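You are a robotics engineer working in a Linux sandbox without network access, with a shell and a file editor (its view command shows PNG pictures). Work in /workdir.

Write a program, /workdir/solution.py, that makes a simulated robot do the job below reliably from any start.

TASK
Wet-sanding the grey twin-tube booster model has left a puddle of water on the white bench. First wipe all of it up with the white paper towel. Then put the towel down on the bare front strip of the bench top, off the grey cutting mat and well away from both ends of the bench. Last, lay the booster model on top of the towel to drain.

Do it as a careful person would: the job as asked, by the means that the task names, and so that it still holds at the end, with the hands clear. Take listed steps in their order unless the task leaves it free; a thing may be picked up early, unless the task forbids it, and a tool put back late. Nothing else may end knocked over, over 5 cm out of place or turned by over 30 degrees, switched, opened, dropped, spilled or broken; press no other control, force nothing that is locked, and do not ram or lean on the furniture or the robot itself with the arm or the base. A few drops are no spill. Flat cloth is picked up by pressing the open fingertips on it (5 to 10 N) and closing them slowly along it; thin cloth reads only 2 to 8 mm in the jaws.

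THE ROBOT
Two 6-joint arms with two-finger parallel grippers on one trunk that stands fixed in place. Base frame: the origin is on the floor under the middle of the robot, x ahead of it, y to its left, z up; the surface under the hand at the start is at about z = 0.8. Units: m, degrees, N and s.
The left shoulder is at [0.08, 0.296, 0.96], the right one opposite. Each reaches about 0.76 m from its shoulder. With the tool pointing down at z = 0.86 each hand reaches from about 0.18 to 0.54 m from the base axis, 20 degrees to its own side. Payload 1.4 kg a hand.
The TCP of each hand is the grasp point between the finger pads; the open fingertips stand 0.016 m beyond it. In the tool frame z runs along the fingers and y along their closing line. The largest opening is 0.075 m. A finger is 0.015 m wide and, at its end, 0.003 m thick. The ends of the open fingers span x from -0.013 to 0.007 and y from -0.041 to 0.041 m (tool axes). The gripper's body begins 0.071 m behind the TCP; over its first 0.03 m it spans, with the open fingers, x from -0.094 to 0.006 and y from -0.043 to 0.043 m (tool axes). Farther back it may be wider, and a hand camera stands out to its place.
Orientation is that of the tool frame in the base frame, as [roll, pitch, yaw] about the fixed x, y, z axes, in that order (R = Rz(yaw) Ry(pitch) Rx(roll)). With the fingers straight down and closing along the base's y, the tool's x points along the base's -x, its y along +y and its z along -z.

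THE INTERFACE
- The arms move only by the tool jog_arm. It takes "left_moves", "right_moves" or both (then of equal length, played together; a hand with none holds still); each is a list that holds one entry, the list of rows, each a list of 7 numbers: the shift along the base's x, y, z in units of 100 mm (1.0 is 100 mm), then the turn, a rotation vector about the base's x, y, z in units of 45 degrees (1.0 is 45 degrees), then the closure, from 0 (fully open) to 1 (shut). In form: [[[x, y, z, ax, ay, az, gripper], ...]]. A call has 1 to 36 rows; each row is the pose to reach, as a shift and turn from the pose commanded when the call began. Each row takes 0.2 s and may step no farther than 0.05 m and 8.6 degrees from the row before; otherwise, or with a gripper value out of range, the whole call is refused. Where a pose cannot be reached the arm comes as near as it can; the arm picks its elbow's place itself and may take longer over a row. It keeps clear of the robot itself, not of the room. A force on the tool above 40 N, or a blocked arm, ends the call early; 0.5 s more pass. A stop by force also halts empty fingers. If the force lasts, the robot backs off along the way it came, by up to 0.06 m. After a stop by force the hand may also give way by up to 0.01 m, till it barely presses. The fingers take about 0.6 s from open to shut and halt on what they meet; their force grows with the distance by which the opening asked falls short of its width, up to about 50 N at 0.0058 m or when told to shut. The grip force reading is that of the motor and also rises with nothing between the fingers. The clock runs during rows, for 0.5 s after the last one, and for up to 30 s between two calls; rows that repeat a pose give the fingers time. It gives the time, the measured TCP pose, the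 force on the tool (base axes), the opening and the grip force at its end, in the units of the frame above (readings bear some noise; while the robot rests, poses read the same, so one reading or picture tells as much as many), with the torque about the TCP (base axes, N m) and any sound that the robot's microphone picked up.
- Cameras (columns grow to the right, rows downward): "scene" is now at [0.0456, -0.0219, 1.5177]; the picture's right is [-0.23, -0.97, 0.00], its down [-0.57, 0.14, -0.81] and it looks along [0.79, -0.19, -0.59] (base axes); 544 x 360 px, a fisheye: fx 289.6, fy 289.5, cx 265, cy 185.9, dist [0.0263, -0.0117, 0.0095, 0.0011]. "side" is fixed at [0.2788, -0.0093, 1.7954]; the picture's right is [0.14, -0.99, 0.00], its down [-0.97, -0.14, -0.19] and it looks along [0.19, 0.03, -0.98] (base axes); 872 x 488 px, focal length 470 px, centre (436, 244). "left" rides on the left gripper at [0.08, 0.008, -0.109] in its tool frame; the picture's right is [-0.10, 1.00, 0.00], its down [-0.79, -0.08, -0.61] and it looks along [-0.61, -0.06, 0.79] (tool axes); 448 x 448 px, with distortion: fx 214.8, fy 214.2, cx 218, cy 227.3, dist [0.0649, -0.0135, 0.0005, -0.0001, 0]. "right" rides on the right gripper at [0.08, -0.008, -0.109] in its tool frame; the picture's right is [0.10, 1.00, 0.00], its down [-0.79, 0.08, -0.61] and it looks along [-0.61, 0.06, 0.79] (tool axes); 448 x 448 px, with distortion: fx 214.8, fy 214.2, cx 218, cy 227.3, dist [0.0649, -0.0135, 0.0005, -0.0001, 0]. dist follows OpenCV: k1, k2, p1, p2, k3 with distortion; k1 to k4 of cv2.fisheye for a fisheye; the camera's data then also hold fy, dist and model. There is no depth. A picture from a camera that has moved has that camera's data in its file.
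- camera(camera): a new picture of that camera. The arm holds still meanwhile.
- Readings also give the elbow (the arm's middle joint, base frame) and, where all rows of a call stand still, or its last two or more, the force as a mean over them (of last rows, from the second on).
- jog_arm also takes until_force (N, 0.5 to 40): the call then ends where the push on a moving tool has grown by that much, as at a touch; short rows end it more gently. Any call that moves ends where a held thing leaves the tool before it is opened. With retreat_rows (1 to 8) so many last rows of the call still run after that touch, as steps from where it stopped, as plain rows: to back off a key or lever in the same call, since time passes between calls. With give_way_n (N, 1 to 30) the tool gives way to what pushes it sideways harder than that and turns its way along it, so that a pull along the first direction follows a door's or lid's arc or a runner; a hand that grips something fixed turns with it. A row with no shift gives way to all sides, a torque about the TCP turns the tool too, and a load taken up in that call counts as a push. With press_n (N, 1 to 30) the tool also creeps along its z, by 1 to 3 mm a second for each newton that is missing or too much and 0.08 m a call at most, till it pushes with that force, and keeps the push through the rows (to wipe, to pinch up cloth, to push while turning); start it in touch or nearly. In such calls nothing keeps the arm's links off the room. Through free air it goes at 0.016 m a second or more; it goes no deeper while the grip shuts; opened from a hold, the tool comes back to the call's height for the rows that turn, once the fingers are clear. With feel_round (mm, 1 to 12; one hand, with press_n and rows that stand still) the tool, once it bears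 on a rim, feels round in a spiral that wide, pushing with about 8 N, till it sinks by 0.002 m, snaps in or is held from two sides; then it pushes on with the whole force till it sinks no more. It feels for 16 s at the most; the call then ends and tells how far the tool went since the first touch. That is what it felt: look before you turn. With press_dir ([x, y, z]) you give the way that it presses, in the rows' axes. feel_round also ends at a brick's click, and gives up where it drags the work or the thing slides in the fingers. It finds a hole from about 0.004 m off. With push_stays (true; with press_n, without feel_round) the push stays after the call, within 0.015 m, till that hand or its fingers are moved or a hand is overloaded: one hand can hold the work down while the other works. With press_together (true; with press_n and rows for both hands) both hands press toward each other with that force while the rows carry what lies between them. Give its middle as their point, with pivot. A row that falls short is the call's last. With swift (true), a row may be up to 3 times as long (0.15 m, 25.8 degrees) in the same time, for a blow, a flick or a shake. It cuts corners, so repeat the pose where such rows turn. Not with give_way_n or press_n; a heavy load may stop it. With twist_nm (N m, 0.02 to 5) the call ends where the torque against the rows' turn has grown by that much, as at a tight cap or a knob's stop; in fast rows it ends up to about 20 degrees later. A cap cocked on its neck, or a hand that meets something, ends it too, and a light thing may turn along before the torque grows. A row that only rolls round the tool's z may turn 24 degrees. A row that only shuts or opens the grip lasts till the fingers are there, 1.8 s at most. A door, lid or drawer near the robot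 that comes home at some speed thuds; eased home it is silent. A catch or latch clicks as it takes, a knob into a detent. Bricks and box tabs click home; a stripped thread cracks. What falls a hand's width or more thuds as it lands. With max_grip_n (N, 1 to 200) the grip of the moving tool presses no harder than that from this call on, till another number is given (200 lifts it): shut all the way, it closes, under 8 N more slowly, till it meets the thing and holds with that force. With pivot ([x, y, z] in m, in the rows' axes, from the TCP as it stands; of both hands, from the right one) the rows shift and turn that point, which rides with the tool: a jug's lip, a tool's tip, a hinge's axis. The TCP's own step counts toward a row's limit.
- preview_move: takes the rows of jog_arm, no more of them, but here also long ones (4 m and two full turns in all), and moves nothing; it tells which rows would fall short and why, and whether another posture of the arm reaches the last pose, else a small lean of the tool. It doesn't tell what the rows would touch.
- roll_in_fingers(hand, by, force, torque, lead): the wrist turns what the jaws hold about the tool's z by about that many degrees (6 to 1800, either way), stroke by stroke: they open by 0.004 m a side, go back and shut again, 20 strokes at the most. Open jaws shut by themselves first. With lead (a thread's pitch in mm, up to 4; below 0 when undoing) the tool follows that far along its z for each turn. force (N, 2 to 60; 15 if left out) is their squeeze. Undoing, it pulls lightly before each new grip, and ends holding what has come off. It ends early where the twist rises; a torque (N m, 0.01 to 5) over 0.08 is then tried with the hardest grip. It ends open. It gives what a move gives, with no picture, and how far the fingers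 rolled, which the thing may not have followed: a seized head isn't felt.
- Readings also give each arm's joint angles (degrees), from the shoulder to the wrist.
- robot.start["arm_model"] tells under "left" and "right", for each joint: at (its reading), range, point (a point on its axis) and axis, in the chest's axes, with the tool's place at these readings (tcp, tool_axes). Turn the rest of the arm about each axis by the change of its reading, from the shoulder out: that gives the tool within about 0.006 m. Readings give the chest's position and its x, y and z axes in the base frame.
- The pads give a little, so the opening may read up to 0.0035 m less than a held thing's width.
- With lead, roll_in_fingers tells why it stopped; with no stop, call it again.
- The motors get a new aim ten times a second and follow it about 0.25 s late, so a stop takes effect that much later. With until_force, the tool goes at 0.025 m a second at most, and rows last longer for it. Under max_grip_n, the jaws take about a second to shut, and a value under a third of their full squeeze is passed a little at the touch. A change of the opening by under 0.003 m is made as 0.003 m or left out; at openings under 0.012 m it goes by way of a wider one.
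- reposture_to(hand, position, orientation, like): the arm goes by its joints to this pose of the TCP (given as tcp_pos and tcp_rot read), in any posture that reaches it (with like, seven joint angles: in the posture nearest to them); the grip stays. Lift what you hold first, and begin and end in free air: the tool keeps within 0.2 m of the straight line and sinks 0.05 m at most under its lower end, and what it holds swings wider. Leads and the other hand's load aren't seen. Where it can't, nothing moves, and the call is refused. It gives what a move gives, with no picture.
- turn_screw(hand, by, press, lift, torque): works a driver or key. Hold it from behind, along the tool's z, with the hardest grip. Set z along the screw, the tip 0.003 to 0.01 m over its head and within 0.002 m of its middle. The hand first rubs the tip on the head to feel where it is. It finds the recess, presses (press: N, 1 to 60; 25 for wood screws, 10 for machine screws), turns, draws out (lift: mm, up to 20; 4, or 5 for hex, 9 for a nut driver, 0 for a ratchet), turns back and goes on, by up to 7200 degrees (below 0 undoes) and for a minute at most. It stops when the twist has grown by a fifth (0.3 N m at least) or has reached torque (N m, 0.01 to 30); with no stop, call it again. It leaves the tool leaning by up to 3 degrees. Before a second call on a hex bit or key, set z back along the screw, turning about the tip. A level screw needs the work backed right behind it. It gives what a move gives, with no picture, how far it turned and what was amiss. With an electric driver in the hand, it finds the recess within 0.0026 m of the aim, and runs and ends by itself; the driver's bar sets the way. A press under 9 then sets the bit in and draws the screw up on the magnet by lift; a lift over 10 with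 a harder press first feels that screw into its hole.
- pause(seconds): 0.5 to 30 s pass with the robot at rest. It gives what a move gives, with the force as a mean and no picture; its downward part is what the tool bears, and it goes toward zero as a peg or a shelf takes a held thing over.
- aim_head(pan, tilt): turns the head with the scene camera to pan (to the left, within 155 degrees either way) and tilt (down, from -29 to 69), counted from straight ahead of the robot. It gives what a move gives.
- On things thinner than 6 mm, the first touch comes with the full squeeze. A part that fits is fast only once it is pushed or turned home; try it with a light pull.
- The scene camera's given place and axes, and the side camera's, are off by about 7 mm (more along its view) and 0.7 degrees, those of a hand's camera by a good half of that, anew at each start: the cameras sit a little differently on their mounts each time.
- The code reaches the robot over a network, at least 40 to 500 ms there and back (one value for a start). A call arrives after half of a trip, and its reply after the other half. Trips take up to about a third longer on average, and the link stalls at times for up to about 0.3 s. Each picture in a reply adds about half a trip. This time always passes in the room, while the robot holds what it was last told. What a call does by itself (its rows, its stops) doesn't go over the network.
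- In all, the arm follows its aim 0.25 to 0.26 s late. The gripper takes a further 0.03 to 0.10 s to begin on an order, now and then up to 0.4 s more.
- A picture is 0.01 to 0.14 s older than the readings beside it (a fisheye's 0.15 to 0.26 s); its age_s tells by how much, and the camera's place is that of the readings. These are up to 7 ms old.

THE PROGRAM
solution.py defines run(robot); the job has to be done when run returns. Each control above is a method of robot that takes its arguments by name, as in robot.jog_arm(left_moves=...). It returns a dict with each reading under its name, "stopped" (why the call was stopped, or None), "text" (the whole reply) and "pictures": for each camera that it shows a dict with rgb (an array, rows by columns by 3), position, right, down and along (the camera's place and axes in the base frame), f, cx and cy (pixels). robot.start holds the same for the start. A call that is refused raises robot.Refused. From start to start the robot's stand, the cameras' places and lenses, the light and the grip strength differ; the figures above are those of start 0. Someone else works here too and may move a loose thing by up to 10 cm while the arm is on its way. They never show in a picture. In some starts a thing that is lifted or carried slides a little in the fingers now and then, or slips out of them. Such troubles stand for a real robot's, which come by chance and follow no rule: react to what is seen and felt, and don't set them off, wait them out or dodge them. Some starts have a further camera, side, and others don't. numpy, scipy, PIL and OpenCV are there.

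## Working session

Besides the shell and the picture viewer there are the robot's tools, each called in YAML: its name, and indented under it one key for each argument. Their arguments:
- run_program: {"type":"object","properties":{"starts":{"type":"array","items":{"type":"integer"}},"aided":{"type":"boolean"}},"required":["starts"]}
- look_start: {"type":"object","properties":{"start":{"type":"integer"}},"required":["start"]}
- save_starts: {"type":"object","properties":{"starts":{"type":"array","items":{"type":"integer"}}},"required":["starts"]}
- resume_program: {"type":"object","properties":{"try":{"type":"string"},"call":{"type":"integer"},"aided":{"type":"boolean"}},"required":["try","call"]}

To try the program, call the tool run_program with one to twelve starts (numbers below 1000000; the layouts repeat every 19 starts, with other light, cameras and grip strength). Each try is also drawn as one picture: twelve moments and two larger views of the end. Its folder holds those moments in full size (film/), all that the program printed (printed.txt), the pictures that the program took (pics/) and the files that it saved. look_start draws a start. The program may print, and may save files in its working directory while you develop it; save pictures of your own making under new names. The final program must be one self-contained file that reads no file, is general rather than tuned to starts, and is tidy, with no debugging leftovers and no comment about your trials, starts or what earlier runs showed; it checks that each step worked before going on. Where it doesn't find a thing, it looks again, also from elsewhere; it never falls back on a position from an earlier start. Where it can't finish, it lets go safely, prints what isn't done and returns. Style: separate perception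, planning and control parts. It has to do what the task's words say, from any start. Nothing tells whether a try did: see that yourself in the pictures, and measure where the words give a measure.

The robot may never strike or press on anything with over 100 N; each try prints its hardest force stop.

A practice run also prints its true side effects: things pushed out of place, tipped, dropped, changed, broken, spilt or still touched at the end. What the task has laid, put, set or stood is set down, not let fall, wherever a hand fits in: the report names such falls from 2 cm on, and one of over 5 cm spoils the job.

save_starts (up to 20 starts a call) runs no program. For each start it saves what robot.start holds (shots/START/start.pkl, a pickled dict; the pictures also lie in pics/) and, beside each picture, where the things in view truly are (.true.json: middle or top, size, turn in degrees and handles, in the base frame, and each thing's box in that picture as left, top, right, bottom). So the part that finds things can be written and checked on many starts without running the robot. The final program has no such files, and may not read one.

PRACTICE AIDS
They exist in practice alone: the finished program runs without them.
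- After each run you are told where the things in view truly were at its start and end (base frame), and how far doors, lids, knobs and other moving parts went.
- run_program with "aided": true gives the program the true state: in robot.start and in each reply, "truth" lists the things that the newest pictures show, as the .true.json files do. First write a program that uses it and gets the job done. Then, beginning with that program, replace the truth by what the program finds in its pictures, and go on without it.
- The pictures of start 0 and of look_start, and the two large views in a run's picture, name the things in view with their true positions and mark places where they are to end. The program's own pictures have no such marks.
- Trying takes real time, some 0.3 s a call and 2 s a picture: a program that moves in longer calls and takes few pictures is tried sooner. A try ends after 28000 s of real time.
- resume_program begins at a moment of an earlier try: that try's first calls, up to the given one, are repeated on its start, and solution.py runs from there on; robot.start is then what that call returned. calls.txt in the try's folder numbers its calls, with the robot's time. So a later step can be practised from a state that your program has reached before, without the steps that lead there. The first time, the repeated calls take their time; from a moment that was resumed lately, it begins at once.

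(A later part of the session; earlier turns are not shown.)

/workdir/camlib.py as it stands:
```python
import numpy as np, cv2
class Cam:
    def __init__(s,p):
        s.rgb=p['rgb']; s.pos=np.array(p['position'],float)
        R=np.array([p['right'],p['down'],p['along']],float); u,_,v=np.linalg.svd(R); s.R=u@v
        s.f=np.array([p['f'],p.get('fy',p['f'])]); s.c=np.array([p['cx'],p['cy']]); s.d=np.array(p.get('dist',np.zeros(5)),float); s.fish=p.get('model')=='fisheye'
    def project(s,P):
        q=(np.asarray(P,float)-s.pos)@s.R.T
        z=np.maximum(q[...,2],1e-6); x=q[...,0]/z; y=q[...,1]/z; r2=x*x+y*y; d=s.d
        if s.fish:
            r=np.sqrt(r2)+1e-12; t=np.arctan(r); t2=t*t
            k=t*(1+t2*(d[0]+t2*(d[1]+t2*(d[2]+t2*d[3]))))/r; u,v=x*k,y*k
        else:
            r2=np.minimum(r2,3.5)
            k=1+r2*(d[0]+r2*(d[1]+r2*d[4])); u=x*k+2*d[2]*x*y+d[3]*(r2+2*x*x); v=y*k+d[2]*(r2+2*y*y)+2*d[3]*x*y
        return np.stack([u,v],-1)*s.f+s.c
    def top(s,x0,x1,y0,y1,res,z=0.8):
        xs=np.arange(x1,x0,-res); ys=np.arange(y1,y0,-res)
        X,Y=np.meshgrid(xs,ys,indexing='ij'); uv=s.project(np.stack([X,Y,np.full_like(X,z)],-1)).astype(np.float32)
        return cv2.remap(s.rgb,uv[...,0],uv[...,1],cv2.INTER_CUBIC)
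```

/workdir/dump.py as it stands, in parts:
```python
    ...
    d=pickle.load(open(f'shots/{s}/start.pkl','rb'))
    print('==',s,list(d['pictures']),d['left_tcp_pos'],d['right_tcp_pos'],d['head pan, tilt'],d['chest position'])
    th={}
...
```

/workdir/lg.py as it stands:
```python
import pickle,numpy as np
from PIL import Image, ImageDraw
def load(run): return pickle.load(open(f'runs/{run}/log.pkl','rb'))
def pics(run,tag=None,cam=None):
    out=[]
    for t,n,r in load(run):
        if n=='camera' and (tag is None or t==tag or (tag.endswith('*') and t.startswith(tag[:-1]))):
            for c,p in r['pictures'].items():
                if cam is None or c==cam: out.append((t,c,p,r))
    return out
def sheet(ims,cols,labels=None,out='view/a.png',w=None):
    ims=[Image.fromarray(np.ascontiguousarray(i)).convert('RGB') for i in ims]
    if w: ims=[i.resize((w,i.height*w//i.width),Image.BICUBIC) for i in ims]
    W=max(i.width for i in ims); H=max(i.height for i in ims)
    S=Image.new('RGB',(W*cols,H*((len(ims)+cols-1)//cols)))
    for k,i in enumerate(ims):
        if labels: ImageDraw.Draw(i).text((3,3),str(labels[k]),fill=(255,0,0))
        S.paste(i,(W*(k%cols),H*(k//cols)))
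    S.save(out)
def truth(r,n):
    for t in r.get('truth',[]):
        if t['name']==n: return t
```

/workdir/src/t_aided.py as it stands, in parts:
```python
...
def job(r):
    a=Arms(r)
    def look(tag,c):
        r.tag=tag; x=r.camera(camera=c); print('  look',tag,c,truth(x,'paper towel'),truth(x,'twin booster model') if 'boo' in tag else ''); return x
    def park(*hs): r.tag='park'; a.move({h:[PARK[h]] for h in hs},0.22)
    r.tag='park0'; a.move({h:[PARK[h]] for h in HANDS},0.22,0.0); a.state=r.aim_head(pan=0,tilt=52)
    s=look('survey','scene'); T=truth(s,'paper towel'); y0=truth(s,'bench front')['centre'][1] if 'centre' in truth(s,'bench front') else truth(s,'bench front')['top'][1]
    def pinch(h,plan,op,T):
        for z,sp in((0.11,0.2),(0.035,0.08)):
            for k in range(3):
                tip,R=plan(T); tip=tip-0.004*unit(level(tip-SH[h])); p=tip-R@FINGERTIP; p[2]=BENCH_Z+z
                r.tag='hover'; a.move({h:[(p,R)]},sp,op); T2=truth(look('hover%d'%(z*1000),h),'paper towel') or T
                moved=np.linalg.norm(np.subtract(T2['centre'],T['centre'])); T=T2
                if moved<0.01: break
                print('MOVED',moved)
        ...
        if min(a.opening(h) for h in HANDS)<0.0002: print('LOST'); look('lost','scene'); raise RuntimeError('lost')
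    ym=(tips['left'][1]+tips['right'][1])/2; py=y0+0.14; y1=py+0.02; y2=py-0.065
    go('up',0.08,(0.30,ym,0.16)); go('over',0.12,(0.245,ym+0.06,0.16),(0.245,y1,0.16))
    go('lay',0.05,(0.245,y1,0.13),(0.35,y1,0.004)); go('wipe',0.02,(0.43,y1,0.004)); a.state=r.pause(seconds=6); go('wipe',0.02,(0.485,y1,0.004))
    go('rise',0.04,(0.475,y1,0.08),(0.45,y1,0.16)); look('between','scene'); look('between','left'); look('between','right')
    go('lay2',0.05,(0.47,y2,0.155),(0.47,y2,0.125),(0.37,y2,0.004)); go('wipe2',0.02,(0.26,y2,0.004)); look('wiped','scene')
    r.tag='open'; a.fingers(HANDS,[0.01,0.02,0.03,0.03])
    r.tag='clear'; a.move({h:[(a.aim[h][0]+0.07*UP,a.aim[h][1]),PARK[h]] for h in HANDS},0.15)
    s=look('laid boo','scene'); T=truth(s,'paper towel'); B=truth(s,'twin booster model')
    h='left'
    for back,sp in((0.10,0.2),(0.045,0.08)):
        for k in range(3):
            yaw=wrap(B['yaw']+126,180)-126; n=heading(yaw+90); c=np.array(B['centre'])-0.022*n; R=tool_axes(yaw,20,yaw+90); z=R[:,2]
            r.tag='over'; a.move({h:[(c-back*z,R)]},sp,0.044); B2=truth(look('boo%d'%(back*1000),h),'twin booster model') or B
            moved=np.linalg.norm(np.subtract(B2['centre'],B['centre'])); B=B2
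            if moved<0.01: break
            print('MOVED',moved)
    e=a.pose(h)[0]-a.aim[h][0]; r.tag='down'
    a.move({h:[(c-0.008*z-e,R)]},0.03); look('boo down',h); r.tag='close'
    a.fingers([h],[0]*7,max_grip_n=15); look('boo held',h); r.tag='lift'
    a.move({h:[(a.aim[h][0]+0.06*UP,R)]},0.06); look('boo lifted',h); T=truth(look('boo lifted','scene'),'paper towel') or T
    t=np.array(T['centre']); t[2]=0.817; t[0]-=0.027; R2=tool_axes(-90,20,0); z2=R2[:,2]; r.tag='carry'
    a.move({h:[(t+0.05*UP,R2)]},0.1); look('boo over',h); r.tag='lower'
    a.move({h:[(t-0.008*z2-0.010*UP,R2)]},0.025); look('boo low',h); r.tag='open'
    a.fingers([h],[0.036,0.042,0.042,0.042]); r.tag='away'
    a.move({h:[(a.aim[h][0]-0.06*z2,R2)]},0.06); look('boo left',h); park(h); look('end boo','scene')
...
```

View /workdir/view/a.png

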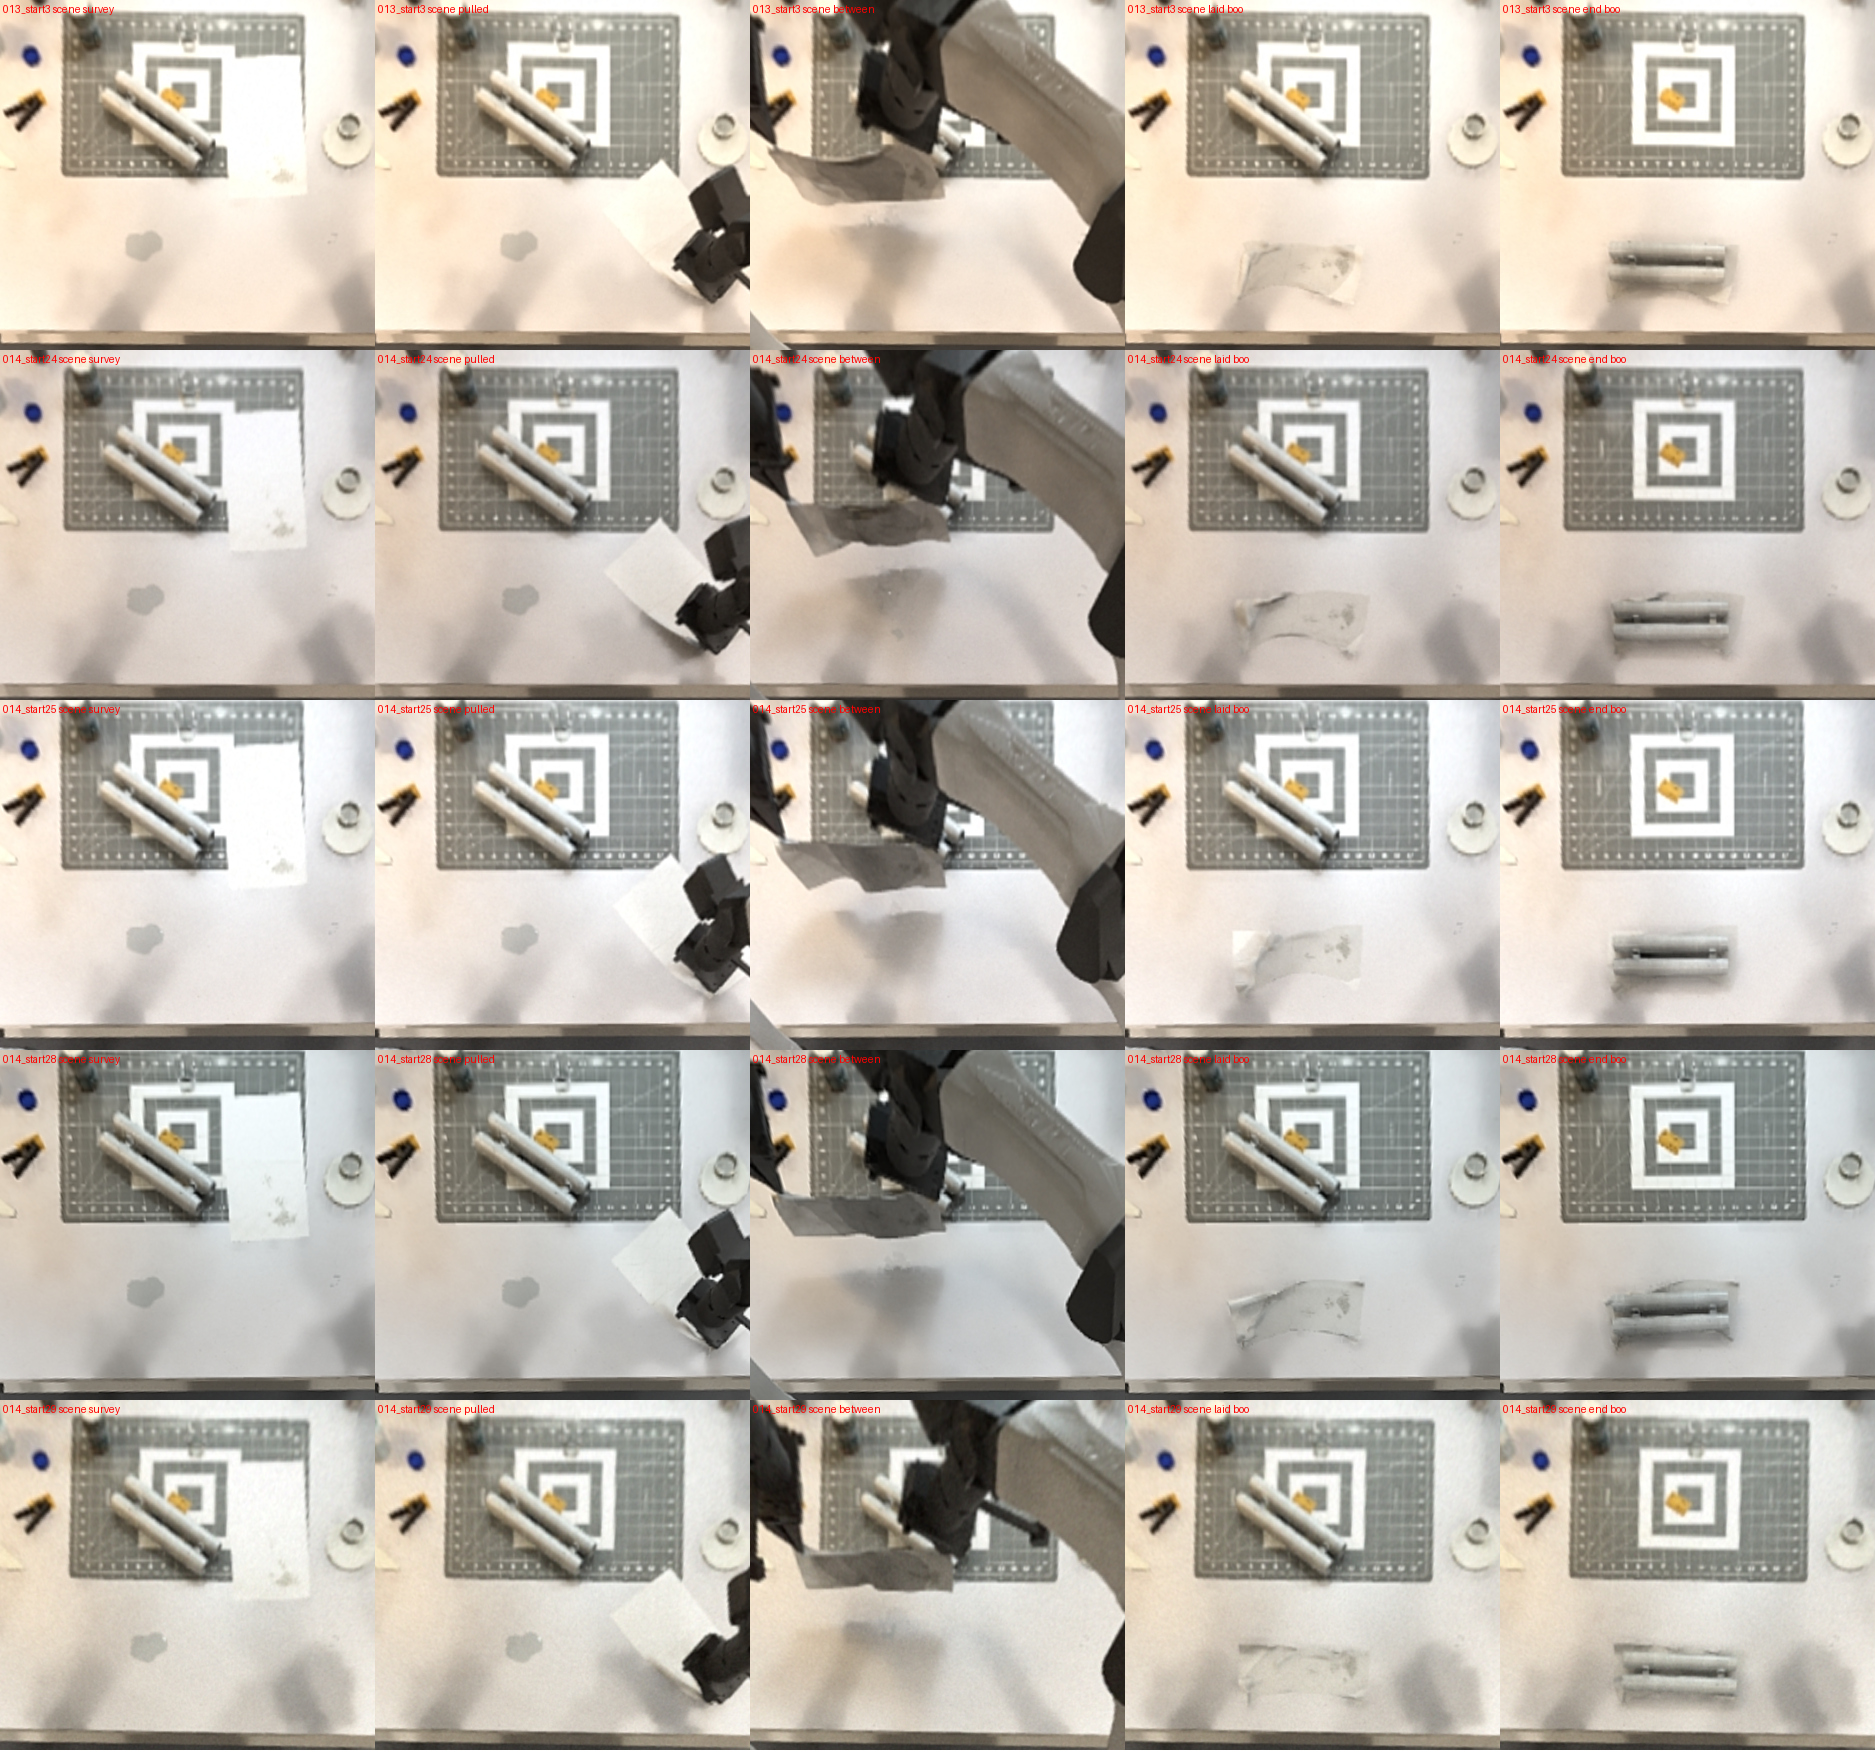

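```bash
cd /workdir; cat > t.py <<'EOF'
from lg import *
from camlib import Cam
import cv2
ims=[];lab=[]
def g(a,s):
    a=np.log(cv2.GaussianBlur(a.astype(np.float32),(0,0),s)+8)
    x=a[...,1]-(a[...,0]+a[...,2])/2; x-=np.median(x[x.shape[0]//2:])
    return np.repeat(np.clip(110+x*2500,0,255).astype(np.uint8)[...,None],3,2)
for run in ['013_start3']+[f'014_start{s}' for s in (24,25,28,29)]:
    for t,c,p,r in pics(run):
        if (c=='scene' and t in('survey','pulled','between','laid boo','boo lifted')):
            y0=truth(load(run)[0][2],'bench front')['top'][1]
            ims.append(g(Cam(p).top(0.16,0.80,y0-0.33,y0+0.42,0.002),1.5)); lab.append(f'{run} {c} {t}')
sheet(ims,5,lab)
EOF
python3 t.py
```

```text
(no output)
```

View /workdir/view/a.png

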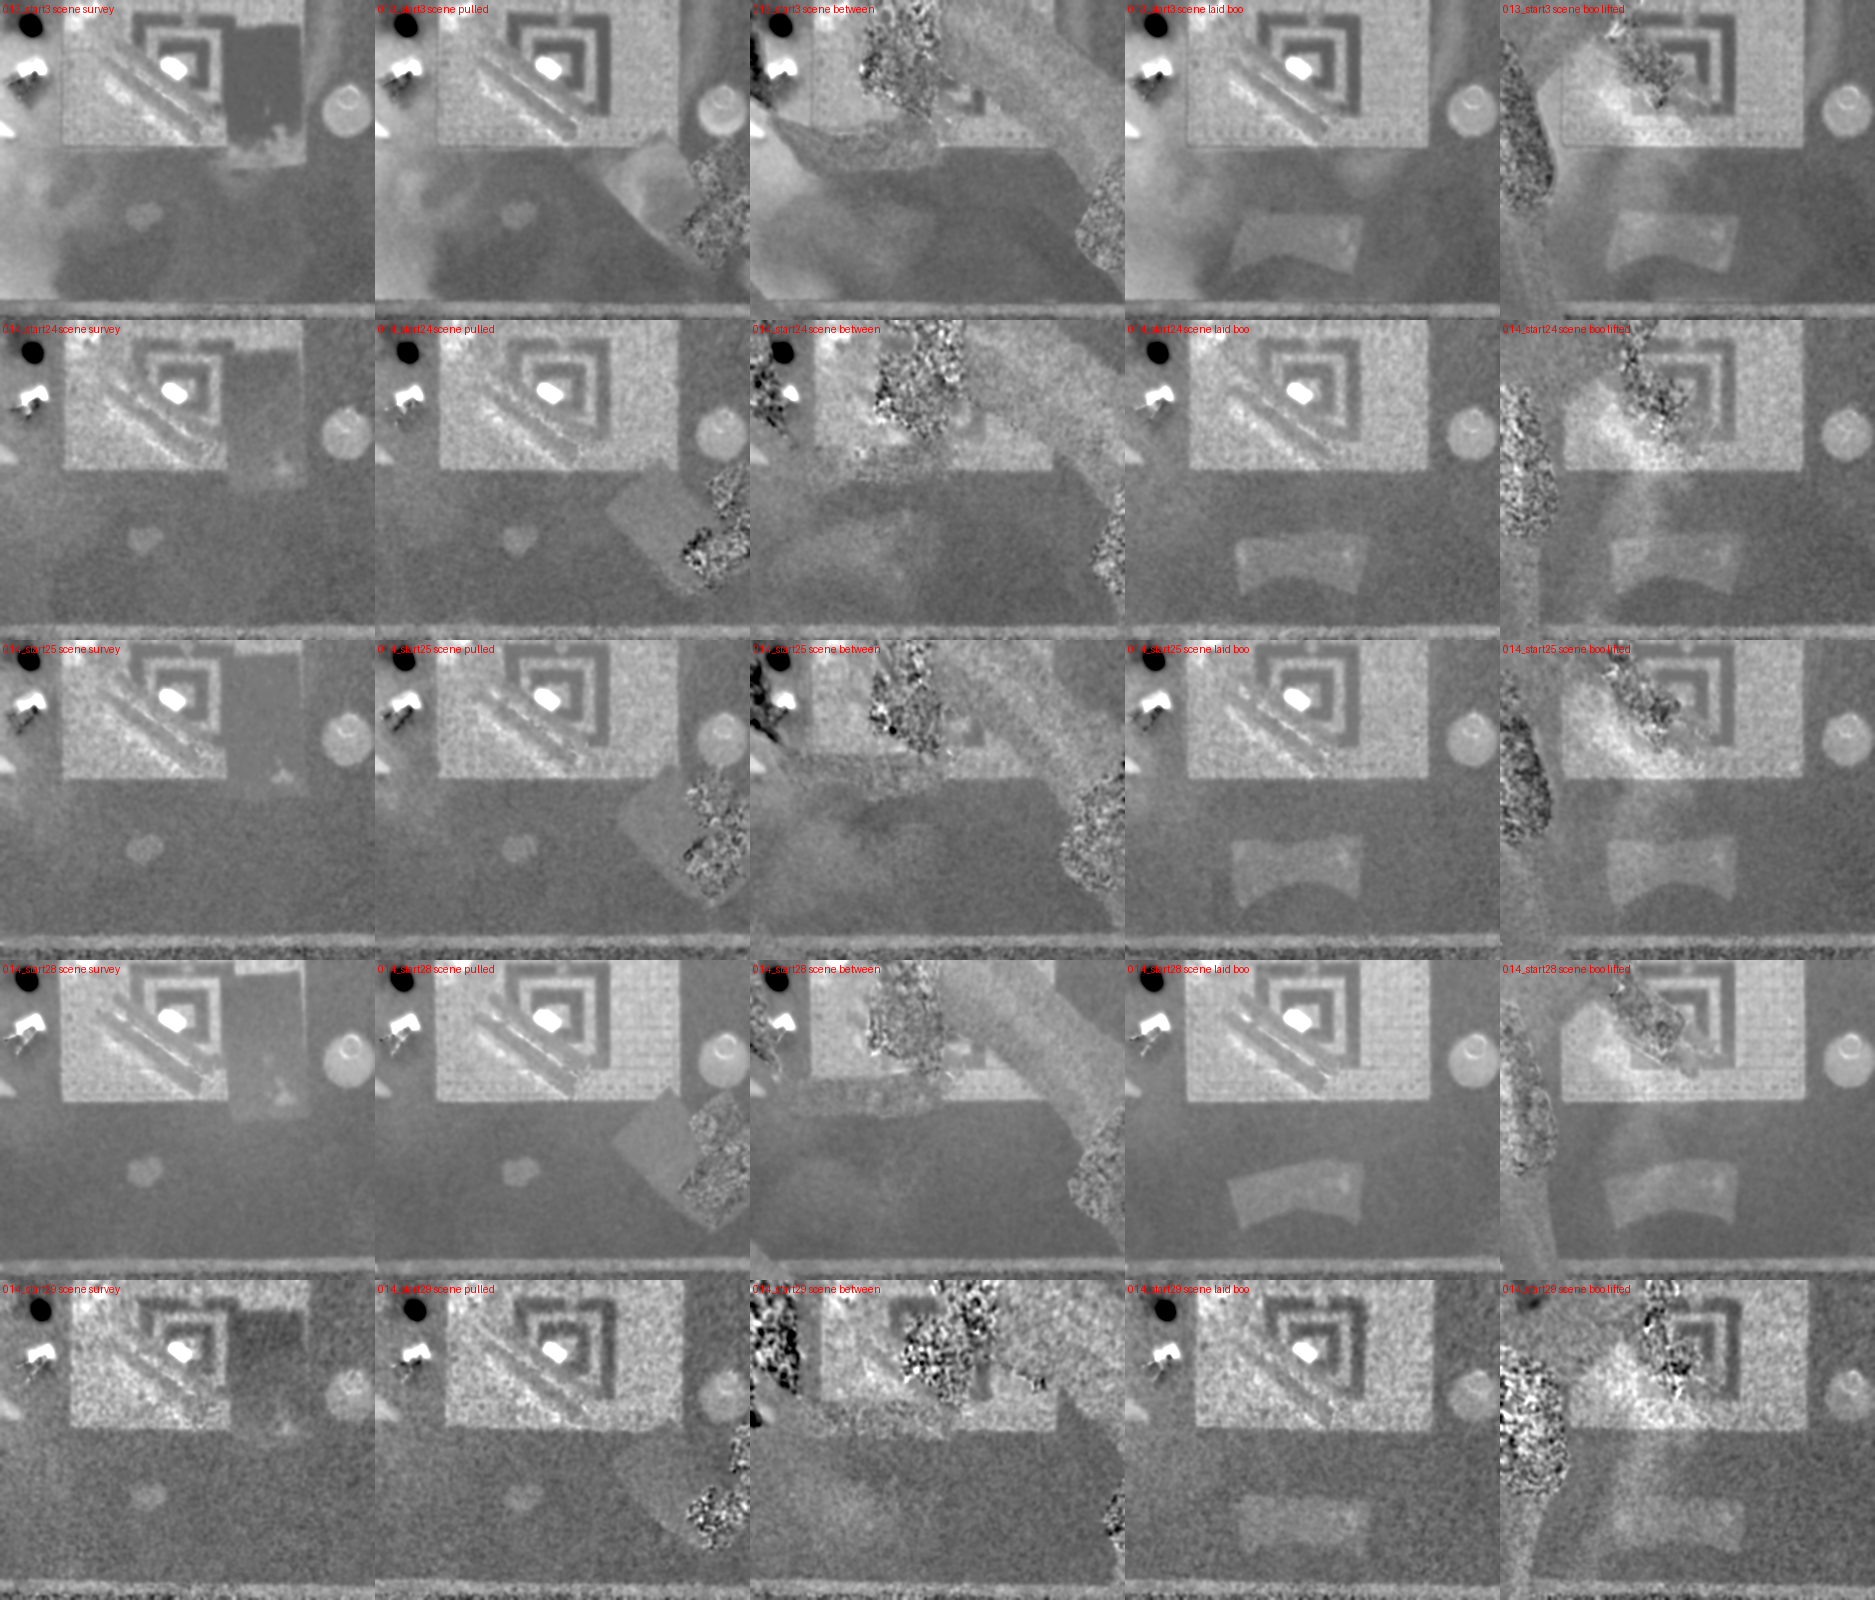

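```bash
cd /workdir; ls runs/014_start2[4589]/pics/000_side.png runs/013_start3/pics/000_side.png; python3 - <<'EOF'
from lg import *
for run in ['013_start3']+[f'014_start{s}' for s in (24,25,28,29)]:
    L=load(run); print(run,[(i,x[0]) for i,x in enumerate(L) if x[0] in('up','rise','between','lay2')])
    for t,n,r in L[1:]:
        if t in('lift','up','over','lay','wipe','rise','lay2','wipe2') and n=='jog_arm' and r['right_opening']<0.01 and r['left_opening']<0.01:
            print('   ',t,round(np.linalg.norm(np.subtract(r['left_tcp_pos'],r['right_tcp_pos'])),4),r['left_ft_force'][1],r['right_ft_force'][1],r['left_opening'],r['right_opening'],end=';')
    print()
ims=[];lab=[]
for run in [f'014_start{s}' for s in (24,25,28,29)]:
    for t,c,p,r in pics(run,'between'):
        if c!='scene': ims.append(p['rgb'][:300]); lab.append(run+c)
sheet(ims,4,lab)
EOF
```

```text
runs/013_start3/pics/000_side.png
runs/014_start24/pics/000_side.png
runs/014_start25/pics/000_side.png
runs/014_start28/pics/000_side.png
runs/014_start29/pics/000_side.png
013_start3 [(25, 'up'), (31, 'rise'), (32, 'between'), (33, 'between'), (34, 'between'), (35, 'lay2')]
    lift 0.2403 -0.8 2.1 0.0011 0.0015;    up 0.2314 3.4 0.9 0.0011 0.0015;    over 0.2305 -1.7 -7.9 0.0011 0.0015;    lay 0.2323 -0.3 -4.1 0.0011 0.0015;    wipe 0.2284 0.0 -5.0 0.0011 0.0015;    wipe 0.2279 0.3 -7.7 0.0011 0.0015;    rise 0.2295 -0.3 -3.8 0.0011 0.0015;    lay2 0.23 0.1 2.9 0.0011 0.0015;    wipe2 0.2261 -0.4 2.8 0.0011 0.0015;
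014_start24 [(25, 'up'), (31, 'rise'), (32, 'between'), (33, 'between'), (34, 'between'), (35, 'lay2')]
    lift 0.5856 -1.7 -1.0 0.0 0.0016;    lift 0.2322 0.4 0.9 0.0015 0.0016;    up 0.2189 2.1 0.7 0.0015 0.0016;    over 0.2199 -1.2 -7.8 0.0015 0.0016;    lay 0.2218 0.0 -2.2 0.0015 0.0016;    wipe 0.2176 0.2 -3.7 0.0015 0.0016;    wipe 0.2155 0.0 -3.0 0.0015 0.0016;    rise 0.2204 0.1 -0.4 0.0015 0.0016;    lay2 0.2207 -0.7 2.9 0.0015 0.0016;    wipe2 0.2166 -1.4 -0.3 0.0015 0.0016;
014_start25 [(25, 'up'), (31, 'rise'), (32, 'between'), (33, 'between'), (34, 'between'), (35, 'lay2')]
    lift 0.5337 -2.0 -3.1 0.0 0.0016;    lift 0.2225 0.6 2.4 0.0016 0.0016;    up 0.2156 0.3 1.5 0.0016 0.0016;    over 0.2105 -2.4 -6.1 0.0016 0.0016;    lay 0.2037 0.7 -3.3 0.0016 0.0016;    wipe 0.2009 0.4 -4.3 0.0016 0.0016;    wipe 0.2007 0.2 -5.6 0.0016 0.0016;    rise 0.2102 0.3 -0.7 0.0016 0.0016;    lay2 0.2048 -0.7 1.0 0.0016 0.0016;    wipe2 0.1942 0.9 1.8 0.0016 0.0016;
014_start28 [(25, 'up'), (31, 'rise'), (32, 'between'), (33, 'between'), (34, 'between'), (35, 'lay2')]
    lift 0.5359 -1.8 -1.5 0.0 0.0016;    lift 0.2272 -1.5 2.5 0.0014 0.0016;    up 0.2207 -1.7 1.3 0.0014 0.0016;    over 0.217 -1.3 -6.5 0.0014 0.0016;    lay 0.2122 0.9 -3.8 0.0014 0.0016;    wipe 0.2114 -0.3 -4.8 0.0014 0.0016;    wipe 0.2111 -1.4 -6.4 0.0014 0.0016;    rise 0.217 -0.2 -4.2 0.0014 0.0016;    lay2 0.2105 -0.9 1.7 0.0014 0.0016;    wipe2 0.2047 0.4 3.5 0.0014 0.0016;
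014_start29 [(25, 'up'), (31, 'rise'), (32, 'between'), (33, 'between'), (34, 'between'), (35, 'lay2')]
    lift 0.6226 -1.7 0.1 0.0 0.0016;    lift 0.2343 4.5 0.9 0.0016 0.0016;    up 0.227 7.7 0.7 0.0016 0.0016;    over 0.2237 -3.5 -4.2 0.0016 0.0016;    lay 0.2209 -0.6 -2.7 0.0016 0.0016;    wipe 0.2206 1.0 -4.0 0.0016 0.0016;    wipe 0.2196 1.3 -2.4 0.0016 0.0016;    rise 0.2238 0.4 -1.1 0.0016 0.0016;    lay2 0.2202 -2.6 1.2 0.0016 0.0016;    wipe2 0.2182 -2.2 2.2 0.0016 0.0016;
```

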